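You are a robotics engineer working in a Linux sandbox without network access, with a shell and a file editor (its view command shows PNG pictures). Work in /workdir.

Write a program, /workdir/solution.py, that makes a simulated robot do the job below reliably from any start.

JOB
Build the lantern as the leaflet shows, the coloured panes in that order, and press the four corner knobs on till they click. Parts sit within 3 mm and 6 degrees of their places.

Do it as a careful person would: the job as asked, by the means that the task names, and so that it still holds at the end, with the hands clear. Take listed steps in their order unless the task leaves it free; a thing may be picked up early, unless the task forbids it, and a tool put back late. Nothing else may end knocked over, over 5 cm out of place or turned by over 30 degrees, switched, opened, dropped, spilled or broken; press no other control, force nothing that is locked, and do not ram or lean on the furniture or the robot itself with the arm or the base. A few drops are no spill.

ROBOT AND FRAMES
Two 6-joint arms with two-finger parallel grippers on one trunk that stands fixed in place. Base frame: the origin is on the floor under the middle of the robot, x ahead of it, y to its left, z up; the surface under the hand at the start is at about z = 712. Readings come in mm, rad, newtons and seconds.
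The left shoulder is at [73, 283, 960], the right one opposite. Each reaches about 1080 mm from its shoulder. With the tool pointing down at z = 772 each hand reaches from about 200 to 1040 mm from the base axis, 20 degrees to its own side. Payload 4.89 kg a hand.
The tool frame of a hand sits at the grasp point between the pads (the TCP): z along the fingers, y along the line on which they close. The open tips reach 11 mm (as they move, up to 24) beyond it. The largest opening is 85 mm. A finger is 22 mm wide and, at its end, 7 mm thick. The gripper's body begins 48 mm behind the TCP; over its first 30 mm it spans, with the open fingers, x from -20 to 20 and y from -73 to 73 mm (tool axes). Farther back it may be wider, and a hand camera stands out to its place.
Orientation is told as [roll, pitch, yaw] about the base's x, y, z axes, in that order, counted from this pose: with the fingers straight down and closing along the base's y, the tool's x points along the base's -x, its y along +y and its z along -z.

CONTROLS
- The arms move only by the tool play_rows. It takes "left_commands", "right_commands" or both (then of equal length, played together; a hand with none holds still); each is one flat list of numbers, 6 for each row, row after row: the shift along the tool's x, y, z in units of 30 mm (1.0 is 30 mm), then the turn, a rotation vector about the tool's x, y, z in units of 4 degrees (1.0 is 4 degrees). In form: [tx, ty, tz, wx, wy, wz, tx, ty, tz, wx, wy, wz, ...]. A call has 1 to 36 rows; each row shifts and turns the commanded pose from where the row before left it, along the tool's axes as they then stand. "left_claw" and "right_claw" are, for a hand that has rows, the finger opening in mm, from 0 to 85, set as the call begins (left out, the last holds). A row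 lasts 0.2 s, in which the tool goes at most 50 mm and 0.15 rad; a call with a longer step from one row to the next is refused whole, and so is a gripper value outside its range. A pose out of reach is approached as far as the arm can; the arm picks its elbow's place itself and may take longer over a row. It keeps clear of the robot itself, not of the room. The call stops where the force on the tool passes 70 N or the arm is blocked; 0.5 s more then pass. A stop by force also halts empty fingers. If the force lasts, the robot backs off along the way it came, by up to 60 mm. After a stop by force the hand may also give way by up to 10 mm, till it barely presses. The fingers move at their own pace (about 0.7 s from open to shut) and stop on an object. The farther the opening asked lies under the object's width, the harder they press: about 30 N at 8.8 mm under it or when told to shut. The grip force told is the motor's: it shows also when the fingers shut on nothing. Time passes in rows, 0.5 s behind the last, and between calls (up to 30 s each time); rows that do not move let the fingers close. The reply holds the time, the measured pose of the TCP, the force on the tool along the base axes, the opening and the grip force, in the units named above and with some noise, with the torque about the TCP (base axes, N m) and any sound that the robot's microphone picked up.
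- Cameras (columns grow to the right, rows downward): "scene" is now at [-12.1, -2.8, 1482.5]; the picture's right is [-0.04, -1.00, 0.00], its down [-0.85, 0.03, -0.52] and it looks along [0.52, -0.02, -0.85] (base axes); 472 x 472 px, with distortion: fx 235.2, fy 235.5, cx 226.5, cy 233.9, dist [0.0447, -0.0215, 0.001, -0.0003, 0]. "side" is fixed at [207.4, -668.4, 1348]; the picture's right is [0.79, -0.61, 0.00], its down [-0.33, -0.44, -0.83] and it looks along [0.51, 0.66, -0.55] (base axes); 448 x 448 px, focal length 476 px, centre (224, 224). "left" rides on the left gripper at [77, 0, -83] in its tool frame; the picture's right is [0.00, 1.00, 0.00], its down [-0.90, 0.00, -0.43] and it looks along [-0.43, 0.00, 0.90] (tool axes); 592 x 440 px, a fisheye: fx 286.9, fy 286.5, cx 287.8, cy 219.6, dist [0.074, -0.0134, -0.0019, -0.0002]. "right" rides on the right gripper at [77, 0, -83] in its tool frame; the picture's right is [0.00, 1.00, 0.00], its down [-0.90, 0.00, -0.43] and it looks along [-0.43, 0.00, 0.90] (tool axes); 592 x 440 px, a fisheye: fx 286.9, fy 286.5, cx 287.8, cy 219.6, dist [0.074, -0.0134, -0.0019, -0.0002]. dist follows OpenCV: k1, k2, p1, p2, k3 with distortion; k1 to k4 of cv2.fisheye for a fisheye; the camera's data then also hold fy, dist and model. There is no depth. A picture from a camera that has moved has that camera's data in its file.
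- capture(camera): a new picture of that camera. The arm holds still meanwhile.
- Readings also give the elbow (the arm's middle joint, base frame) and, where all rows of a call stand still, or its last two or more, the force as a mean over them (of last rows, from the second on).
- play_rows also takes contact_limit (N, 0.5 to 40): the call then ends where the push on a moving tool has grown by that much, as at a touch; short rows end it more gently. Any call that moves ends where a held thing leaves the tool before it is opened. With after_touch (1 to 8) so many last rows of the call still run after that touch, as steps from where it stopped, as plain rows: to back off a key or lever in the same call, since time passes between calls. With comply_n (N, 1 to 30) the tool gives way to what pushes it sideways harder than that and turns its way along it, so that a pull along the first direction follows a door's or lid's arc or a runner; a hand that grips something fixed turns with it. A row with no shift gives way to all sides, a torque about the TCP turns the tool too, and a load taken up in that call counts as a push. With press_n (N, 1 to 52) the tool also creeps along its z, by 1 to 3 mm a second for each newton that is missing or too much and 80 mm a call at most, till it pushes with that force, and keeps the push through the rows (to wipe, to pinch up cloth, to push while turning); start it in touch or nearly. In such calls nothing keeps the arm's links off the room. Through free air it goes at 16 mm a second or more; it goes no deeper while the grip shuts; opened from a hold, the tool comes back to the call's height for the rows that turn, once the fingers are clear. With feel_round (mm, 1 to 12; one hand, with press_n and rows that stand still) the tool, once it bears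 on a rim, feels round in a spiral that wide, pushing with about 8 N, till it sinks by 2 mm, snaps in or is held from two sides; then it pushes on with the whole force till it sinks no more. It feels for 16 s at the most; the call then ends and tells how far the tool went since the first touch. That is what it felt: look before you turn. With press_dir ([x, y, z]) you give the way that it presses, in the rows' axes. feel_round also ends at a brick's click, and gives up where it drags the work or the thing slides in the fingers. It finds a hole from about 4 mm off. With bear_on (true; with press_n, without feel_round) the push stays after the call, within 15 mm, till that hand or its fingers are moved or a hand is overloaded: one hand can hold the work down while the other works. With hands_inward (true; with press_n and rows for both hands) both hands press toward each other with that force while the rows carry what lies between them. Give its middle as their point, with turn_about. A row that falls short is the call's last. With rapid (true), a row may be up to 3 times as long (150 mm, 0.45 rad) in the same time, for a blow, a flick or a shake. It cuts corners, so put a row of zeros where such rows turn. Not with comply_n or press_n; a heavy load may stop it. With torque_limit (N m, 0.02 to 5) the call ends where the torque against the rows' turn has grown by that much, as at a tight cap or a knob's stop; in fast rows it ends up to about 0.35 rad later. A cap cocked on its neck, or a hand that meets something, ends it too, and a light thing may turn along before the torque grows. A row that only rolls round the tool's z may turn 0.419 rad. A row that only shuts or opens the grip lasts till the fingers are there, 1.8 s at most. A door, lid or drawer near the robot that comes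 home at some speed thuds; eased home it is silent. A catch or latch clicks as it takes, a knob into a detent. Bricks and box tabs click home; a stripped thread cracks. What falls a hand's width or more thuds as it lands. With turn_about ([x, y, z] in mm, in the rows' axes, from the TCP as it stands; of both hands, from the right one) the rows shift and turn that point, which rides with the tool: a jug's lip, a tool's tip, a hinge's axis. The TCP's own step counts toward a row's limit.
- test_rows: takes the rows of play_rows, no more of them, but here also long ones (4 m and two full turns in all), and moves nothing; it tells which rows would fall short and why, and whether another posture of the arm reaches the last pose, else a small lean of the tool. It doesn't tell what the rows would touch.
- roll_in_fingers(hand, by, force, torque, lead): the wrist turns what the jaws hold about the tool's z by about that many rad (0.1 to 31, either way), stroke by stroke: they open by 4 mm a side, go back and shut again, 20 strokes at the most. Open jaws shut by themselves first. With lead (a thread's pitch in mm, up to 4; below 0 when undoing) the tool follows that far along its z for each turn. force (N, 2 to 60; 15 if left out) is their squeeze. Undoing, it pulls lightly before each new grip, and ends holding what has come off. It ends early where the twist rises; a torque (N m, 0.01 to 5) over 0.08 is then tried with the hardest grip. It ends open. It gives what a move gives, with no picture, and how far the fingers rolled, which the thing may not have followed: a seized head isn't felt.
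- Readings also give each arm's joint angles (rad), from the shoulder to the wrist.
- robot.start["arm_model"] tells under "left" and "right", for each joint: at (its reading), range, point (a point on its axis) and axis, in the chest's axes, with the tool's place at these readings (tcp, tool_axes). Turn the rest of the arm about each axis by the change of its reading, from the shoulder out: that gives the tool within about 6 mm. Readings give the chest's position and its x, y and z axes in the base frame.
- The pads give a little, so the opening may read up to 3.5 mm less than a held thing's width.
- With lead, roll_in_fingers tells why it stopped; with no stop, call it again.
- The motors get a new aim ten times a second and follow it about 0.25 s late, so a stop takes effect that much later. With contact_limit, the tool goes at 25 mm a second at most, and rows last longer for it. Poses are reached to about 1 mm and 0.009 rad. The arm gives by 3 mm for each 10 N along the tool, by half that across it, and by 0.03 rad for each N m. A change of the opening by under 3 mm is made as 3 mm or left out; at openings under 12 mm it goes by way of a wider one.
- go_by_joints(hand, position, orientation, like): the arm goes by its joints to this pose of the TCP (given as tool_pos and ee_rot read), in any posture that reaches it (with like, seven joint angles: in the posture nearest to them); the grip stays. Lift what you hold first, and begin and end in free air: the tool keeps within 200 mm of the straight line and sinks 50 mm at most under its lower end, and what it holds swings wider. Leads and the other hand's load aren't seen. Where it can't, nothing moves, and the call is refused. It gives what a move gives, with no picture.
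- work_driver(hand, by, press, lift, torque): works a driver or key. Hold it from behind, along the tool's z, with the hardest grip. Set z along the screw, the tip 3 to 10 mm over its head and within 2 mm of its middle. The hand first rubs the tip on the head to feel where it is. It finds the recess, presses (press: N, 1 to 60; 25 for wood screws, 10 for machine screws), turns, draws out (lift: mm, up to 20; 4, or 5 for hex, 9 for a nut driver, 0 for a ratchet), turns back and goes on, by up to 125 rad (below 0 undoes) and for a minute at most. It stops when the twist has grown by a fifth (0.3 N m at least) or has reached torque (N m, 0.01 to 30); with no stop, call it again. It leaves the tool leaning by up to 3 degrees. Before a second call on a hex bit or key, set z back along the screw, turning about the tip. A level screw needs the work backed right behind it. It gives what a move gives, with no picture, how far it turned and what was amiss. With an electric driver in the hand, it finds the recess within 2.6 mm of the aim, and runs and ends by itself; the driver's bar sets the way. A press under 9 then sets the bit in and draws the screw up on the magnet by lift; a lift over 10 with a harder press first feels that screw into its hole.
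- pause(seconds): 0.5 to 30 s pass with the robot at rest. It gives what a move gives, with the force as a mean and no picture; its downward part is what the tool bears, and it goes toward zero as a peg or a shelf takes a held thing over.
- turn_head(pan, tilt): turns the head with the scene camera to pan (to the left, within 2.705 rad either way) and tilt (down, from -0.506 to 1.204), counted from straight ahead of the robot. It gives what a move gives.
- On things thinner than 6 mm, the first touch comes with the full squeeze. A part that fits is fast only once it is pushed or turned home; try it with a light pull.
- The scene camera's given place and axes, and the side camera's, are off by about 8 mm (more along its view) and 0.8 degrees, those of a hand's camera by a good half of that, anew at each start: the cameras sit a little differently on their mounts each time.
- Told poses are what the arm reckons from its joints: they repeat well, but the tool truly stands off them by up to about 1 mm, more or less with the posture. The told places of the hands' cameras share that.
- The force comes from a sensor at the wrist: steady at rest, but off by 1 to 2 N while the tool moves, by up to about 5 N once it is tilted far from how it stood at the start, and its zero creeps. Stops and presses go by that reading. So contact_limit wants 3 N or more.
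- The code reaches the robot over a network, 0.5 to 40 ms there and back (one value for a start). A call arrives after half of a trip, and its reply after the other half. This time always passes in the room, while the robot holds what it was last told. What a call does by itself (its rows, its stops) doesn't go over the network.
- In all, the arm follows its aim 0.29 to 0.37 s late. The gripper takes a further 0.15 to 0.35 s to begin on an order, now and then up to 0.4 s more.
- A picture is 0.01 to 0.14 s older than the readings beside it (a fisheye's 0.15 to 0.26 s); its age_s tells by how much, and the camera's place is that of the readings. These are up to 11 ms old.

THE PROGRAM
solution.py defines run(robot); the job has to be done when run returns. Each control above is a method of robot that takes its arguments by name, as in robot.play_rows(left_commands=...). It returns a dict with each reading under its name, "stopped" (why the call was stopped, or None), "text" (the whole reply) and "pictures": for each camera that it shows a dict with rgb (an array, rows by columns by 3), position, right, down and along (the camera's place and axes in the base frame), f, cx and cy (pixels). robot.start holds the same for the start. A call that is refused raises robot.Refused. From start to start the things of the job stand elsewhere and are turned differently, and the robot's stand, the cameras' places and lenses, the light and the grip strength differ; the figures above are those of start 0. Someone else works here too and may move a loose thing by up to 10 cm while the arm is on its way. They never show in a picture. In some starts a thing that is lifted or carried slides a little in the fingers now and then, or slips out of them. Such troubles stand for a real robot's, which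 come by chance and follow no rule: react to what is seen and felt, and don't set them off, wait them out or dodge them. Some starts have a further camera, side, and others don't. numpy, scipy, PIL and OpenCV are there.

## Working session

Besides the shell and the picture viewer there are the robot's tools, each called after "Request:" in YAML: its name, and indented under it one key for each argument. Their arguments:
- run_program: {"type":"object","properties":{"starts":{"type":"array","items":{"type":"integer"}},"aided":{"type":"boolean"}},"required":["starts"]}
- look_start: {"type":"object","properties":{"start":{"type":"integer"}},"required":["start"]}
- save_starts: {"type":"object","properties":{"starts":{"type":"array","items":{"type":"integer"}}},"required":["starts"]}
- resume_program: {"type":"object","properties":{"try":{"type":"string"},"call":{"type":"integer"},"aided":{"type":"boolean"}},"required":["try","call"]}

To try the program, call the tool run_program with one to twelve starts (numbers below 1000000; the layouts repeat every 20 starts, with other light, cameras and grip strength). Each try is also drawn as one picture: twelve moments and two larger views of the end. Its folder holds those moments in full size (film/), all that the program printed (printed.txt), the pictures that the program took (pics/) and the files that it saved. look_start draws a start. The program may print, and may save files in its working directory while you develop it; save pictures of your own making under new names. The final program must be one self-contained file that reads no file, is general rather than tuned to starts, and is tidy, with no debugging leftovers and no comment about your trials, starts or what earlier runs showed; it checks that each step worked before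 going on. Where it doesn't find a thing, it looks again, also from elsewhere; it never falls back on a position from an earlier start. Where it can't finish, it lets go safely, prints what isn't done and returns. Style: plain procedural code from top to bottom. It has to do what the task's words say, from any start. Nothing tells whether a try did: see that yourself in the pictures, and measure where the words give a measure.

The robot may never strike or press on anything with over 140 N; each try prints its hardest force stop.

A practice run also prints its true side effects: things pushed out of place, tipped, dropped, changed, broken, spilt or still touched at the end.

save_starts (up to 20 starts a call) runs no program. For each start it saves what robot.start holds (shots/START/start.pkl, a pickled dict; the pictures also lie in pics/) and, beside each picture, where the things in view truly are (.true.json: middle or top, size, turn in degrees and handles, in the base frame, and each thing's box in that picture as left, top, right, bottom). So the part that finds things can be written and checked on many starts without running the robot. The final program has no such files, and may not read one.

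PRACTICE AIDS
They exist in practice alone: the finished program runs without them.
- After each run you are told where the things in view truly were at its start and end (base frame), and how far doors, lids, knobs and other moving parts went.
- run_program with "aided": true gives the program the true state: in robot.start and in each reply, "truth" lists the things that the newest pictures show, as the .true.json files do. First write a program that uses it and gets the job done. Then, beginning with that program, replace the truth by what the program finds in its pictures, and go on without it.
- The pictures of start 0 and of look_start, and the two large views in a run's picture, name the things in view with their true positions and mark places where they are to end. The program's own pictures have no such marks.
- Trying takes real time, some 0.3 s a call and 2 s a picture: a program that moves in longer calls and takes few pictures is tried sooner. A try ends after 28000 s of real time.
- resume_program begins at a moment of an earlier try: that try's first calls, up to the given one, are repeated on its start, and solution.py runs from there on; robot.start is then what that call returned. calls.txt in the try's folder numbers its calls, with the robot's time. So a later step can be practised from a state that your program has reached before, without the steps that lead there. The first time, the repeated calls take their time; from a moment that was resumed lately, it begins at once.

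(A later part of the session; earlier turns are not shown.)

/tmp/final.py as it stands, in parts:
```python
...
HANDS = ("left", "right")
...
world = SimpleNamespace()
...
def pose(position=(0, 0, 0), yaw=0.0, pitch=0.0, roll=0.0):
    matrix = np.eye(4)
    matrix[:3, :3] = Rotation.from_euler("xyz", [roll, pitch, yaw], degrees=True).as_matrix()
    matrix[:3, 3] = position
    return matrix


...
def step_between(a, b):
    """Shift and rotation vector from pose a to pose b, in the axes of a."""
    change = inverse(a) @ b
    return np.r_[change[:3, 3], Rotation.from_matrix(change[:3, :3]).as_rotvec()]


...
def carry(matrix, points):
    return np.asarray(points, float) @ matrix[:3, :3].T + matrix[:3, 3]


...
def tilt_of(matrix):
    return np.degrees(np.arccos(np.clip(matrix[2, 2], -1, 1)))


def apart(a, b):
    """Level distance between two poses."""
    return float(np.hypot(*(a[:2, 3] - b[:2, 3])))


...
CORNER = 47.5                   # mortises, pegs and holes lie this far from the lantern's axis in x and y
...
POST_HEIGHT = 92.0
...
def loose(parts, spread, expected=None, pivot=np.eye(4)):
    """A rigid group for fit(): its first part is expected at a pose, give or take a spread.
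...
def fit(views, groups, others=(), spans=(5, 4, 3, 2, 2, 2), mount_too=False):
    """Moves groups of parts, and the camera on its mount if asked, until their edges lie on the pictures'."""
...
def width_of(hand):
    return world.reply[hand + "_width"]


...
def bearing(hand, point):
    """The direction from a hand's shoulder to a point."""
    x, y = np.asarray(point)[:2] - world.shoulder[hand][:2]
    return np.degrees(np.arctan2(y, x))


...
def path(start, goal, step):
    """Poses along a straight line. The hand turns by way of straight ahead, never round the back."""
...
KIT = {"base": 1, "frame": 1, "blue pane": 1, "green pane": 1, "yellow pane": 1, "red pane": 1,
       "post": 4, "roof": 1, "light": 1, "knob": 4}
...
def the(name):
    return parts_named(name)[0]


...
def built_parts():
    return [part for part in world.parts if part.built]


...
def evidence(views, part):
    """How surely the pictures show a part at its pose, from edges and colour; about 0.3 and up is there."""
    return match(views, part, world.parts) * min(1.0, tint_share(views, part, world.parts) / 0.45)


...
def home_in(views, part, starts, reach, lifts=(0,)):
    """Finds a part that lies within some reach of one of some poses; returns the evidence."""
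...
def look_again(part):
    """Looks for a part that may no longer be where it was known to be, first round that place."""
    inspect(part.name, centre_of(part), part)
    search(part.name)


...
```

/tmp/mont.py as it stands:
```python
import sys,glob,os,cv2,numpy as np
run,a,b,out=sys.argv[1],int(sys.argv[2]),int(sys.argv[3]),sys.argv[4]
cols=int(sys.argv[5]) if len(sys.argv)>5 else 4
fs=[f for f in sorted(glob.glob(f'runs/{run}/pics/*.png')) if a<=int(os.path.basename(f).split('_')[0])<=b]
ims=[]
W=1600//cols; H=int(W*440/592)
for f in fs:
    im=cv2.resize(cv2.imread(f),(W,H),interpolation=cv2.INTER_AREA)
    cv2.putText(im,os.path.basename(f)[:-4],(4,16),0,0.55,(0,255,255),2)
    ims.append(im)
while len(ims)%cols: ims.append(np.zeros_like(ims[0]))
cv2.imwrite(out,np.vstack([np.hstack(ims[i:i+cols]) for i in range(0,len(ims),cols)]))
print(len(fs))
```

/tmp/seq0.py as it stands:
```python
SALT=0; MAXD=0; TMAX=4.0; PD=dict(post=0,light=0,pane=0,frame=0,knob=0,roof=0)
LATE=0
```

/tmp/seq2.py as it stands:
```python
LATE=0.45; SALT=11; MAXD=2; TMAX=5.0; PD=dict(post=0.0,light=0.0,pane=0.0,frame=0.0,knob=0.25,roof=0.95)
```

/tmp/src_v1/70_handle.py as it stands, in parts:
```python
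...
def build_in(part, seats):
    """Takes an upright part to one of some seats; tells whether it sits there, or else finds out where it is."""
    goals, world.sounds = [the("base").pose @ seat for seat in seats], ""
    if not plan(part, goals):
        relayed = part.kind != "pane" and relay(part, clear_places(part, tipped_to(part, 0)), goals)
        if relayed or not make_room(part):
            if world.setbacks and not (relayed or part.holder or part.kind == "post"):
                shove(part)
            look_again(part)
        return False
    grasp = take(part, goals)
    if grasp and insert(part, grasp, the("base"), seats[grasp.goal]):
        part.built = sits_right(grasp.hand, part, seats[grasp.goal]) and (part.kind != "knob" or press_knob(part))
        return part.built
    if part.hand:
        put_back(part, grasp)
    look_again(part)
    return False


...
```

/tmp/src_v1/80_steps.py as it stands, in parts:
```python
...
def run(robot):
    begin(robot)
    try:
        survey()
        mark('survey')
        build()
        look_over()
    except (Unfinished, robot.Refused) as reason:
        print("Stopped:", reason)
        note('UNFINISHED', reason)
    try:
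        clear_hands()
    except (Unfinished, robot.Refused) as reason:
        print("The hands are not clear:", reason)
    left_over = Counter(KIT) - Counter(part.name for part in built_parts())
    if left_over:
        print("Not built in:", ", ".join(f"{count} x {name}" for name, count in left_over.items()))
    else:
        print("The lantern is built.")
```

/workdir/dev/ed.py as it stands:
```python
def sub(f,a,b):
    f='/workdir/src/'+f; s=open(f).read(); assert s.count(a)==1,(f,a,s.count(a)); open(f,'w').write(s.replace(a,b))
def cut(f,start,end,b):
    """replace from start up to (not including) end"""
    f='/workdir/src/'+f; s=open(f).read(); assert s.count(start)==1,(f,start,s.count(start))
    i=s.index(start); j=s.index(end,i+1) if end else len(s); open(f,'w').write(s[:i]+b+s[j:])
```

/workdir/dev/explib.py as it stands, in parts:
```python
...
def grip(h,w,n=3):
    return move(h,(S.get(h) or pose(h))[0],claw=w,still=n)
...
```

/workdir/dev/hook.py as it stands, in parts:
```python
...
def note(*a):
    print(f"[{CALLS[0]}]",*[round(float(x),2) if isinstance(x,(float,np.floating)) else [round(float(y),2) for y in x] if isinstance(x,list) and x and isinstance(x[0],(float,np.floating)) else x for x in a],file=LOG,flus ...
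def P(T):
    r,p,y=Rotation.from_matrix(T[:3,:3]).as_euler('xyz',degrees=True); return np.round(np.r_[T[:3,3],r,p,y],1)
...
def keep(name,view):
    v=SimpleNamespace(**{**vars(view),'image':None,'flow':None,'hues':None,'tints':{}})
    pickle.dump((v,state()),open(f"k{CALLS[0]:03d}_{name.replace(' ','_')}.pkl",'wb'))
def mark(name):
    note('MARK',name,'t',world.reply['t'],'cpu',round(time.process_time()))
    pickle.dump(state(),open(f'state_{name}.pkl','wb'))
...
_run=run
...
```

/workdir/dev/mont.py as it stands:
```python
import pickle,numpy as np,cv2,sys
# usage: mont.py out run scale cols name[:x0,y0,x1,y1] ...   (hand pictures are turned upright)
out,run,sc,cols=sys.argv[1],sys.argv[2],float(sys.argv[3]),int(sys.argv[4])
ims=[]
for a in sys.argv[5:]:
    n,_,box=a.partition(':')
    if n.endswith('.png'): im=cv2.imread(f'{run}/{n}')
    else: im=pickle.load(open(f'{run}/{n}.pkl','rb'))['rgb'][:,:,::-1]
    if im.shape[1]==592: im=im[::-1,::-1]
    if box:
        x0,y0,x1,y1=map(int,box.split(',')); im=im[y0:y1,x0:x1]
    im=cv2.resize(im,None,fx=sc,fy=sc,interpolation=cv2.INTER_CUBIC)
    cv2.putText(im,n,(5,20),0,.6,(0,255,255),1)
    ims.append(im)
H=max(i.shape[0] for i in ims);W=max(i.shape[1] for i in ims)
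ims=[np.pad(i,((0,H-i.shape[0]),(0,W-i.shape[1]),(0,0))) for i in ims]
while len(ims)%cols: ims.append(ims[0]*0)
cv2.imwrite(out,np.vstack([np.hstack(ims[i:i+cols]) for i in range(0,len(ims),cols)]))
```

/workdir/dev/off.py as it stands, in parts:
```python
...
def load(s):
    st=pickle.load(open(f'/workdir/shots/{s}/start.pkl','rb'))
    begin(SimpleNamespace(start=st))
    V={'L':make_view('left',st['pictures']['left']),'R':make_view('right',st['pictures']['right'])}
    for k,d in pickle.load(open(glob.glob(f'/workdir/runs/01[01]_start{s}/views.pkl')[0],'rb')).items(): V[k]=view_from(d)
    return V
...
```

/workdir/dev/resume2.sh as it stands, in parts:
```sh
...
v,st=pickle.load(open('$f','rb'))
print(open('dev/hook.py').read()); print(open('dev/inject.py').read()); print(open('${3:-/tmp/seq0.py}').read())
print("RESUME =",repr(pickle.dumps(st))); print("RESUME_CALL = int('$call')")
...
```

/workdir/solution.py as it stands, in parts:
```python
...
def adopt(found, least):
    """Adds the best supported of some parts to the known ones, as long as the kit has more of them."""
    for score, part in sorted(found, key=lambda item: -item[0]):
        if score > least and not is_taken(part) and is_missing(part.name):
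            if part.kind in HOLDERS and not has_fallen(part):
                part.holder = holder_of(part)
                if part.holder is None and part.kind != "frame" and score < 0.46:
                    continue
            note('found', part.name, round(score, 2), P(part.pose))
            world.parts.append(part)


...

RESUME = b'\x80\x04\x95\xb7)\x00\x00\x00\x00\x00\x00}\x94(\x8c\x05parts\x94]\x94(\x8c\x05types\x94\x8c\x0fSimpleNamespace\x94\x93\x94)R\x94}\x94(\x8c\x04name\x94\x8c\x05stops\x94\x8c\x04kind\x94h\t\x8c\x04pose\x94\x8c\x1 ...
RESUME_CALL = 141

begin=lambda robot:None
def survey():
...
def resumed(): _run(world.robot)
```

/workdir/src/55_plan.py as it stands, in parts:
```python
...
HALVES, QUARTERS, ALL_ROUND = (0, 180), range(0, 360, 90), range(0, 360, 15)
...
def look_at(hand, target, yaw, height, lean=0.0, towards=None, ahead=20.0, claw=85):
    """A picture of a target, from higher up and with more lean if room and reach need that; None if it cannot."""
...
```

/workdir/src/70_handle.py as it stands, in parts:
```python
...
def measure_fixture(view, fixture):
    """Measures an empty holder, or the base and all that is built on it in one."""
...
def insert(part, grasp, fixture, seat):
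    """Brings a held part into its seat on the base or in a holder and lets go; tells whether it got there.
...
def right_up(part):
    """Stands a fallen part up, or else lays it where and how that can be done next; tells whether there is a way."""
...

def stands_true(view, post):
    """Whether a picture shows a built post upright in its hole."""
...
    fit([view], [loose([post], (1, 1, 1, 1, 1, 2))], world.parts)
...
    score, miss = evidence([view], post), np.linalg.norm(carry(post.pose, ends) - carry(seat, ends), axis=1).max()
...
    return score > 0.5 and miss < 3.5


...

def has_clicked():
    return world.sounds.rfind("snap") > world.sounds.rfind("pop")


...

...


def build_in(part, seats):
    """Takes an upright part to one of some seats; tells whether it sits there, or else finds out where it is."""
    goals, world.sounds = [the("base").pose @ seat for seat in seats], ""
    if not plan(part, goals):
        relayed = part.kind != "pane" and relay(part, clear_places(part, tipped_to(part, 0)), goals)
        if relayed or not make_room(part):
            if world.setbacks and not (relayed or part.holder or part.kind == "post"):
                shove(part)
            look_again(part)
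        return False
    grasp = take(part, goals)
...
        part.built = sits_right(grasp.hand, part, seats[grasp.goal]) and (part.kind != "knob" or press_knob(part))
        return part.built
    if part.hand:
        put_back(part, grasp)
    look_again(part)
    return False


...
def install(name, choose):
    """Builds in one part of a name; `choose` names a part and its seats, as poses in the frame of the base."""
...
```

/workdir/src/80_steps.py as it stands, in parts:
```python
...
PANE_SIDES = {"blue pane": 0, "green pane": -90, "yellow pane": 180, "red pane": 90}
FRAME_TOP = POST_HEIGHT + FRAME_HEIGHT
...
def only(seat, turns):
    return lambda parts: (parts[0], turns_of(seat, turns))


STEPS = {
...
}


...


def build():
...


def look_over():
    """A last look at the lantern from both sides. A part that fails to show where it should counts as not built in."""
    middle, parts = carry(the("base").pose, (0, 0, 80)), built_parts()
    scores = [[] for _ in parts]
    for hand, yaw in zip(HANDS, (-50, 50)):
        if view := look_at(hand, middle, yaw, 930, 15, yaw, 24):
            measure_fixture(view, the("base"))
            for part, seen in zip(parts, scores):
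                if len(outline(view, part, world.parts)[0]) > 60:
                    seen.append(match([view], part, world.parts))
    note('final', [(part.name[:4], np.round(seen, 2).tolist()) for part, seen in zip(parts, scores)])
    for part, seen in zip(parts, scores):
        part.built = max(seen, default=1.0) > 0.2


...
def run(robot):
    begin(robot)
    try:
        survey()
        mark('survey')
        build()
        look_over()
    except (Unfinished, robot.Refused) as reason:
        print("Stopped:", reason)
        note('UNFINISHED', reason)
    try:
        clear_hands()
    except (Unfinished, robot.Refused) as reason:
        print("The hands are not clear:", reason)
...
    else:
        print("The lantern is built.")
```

```bash
cd /workdir && md5sum solution.py && grep -c is_screened src/55_plan.py && grep -c check_posts src/*.py | grep -v ':0'; python3 - <<'E'
import sys; sys.path.insert(0,'dev')
from ed import *
sub('70_handle.py','''def has_clicked():''','''def stands_true(views, post, least):
    """Whether pictures show a built post upright in its hole."""
    seat = post.pose
    fit(views, [loose([post], (1, 1, 1, 1, 1, 2))], world.parts)
    ends = (0, 0, 0), (0, 0, POST_HEIGHT)
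    score, miss = evidence(views, post), np.linalg.norm(carry(post.pose, ends) - carry(seat, ends), axis=1).max()
    note('  stands', P(seat)[:2], score, miss)
    post.pose = seat
    return score > least and miss < 3.5


def find_strayed(views, post):
    """Looks for a post that is not seen upright in its hole, first leaning in it; tells whether it has moved."""
    seat = post.pose
    starts = [seat] + [seat @ pose((0, 0, lean / 2), heading, lean) @ pose(yaw=-heading)
                       for lean in (5, 10, 15, 20) for heading in range(0, 360, 20)]
    score = home_in(views, post, starts, 3)
    note('STRAYED', score, P(seat), P(post.pose))
    post.built = score > 0.3 and tilt_of(post.pose) < 3 and np.linalg.norm(step_between(seat, post.pose)[:3]) < 3
    if post.built:
        post.pose = seat
    elif score < 0.45:
        look_again(post)
    return not post.built


def check_posts():
    """Makes sure, from up to three sides, that the posts still stand.

    One that does not is a loose part again, and the panes go back to the racks so that it can be put in.
    """
    base, views = the("base"), []
    doubted = [part for part in built_parts() if part.kind == "post"]
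    hand, middle = min(HANDS, key=lambda hand: apart(world.aim[hand], base.pose)), carry(base.pose, (0, 0, 60))
    for swing in (0, 60, -60):
        if doubted and (view := look_at(hand, middle, bearing(hand, middle) + swing, 930, ahead=24)):
            views.append(view)
            keep('posts', view)
            measure_fixture(view, base)
            doubted = [post for post in doubted if not stands_true([view], post)]
    if views and [post for post in doubted if find_strayed(views, post)]:
        for pane in [part for part in built_parts() if part.kind == "pane"]:
            pane.built = False
            right_up(pane)
            look_again(pane)


def has_clicked():'''.replace('def stands_true(views, post, least)','def stands_true(view, post)').replace('Whether pictures show a built','Whether a picture shows a built').replace('fit(views, [loose([post]','fit([view], [loose([post]').replace('evidence(views, post), np','evidence([view], post), np').replace('score > least','score > 0.5').replace('stands_true([view], post)','stands_true(view, post)'))
sub('70_handle.py','''def build_in(part, seats):''','''def feels_wrong(part, grasp):
    """Whether a knob that was taken to stand is too narrow or too wide in the fingers for that."""
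    return part.kind == "knob" and world.setbacks < 6 and abs(width_of(grasp.hand) - grasp.grip.width + 0.4) > 0.8


def build_in(part, seats):''')
sub('70_handle.py','''    if grasp and insert(part, grasp, the("base"), seats[grasp.goal]):''','''    if grasp and not feels_wrong(part, grasp) and insert(part, grasp, the("base"), seats[grasp.goal]):''')
cut('80_steps.py','def build():','def look_over','''STEPS = {
    "post": next_post,
    "light": only(pose((0, 0, -4)), ALL_ROUND),
    **{name: only(pose(yaw=side) @ pose((0, CORNER, 0)), HALVES) for name, side in PANE_SIDES.items()},
    "frame": only(pose((0, 0, POST_HEIGHT)), QUARTERS),
    "knob": next_knob,
    "roof": only(pose((0, 0, FRAME_TOP)), QUARTERS),
}


def left_over():
    return Counter(KIT) - Counter(part.name for part in built_parts())


def build():
    """Always does the first step that is not done, and keeps an eye on the posts until the frame ties them."""
    for _ in range(2 * sum(KIT.values())):
        if name := next((name for name in STEPS if name in left_over()), None):
            install(name, STEPS[name])
            mark(name.split()[0])
            if "frame" in left_over() and "post" not in left_over():
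                check_posts()


''')
sub('80_steps.py','''    left_over = Counter(KIT) - Counter(part.name for part in built_parts())
    if left_over:
        print("Not built in:", ", ".join(f"{count} x {name}" for name, count in left_over.items()))''','''    if left_over():
        print("Not built in:", ", ".join(f"{count} x {name}" for name, count in left_over().items()))''')
E
python3 dev/final.py /tmp/final_v2.py | grep -v shadows
cat > dev/resume3.sh <<'E'
#!/bin/bash
# usage: resume3.sh run_dir state_pickle call 'python to run first' [seq]; goes on with the build from a saved state
cd /workdir
python3 - "$@" <<'P' > /tmp/r.py
import pickle,sys
run,f,call,first=sys.argv[1:5]; seq=sys.argv[5] if len(sys.argv)>5 else '/tmp/seq0.py'
st=pickle.load(open(f'runs/{run}/{f}','rb')); st=st[1] if isinstance(st,tuple) else st
print(open('dev/hook.py').read()); print(open('dev/inject.py').read()); print(open(seq).read())
print("RESUME =",repr(pickle.dumps(st))); print("RESUME_CALL =",call)
print(f'''
begin=lambda robot:None
def survey():
    {first}
def resumed(): _run(world.robot)
''')
P
dev/build.sh /tmp/r.py
E
chmod +x dev/resume3.sh; ls runs/035_start106/state_*; grep MARK runs/035_start106/log.txt; dev/resume3.sh 035_start106 state_posts.pkl 141 'check_posts()'
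```

```text
f457e8f821800dcb1bc7d396dd4607d4  solution.py
2
unused top: {'run', '_'}
2117 lines; over 120: 0 over 130: 0 max 120
runs/035_start106/state_frame.pkl
runs/035_start106/state_light.pkl
runs/035_start106/state_panes.pkl
runs/035_start106/state_posts.pkl
runs/035_start106/state_survey.pkl
[30] MARK survey t 47.2 cpu 17
[141] MARK posts t 234.9 cpu 35
[167] MARK light t 275.1 cpu 39
[272] MARK panes t 460.8 cpu 53
[298] MARK frame t 504.8 cpu 58
2247 solution.py
```

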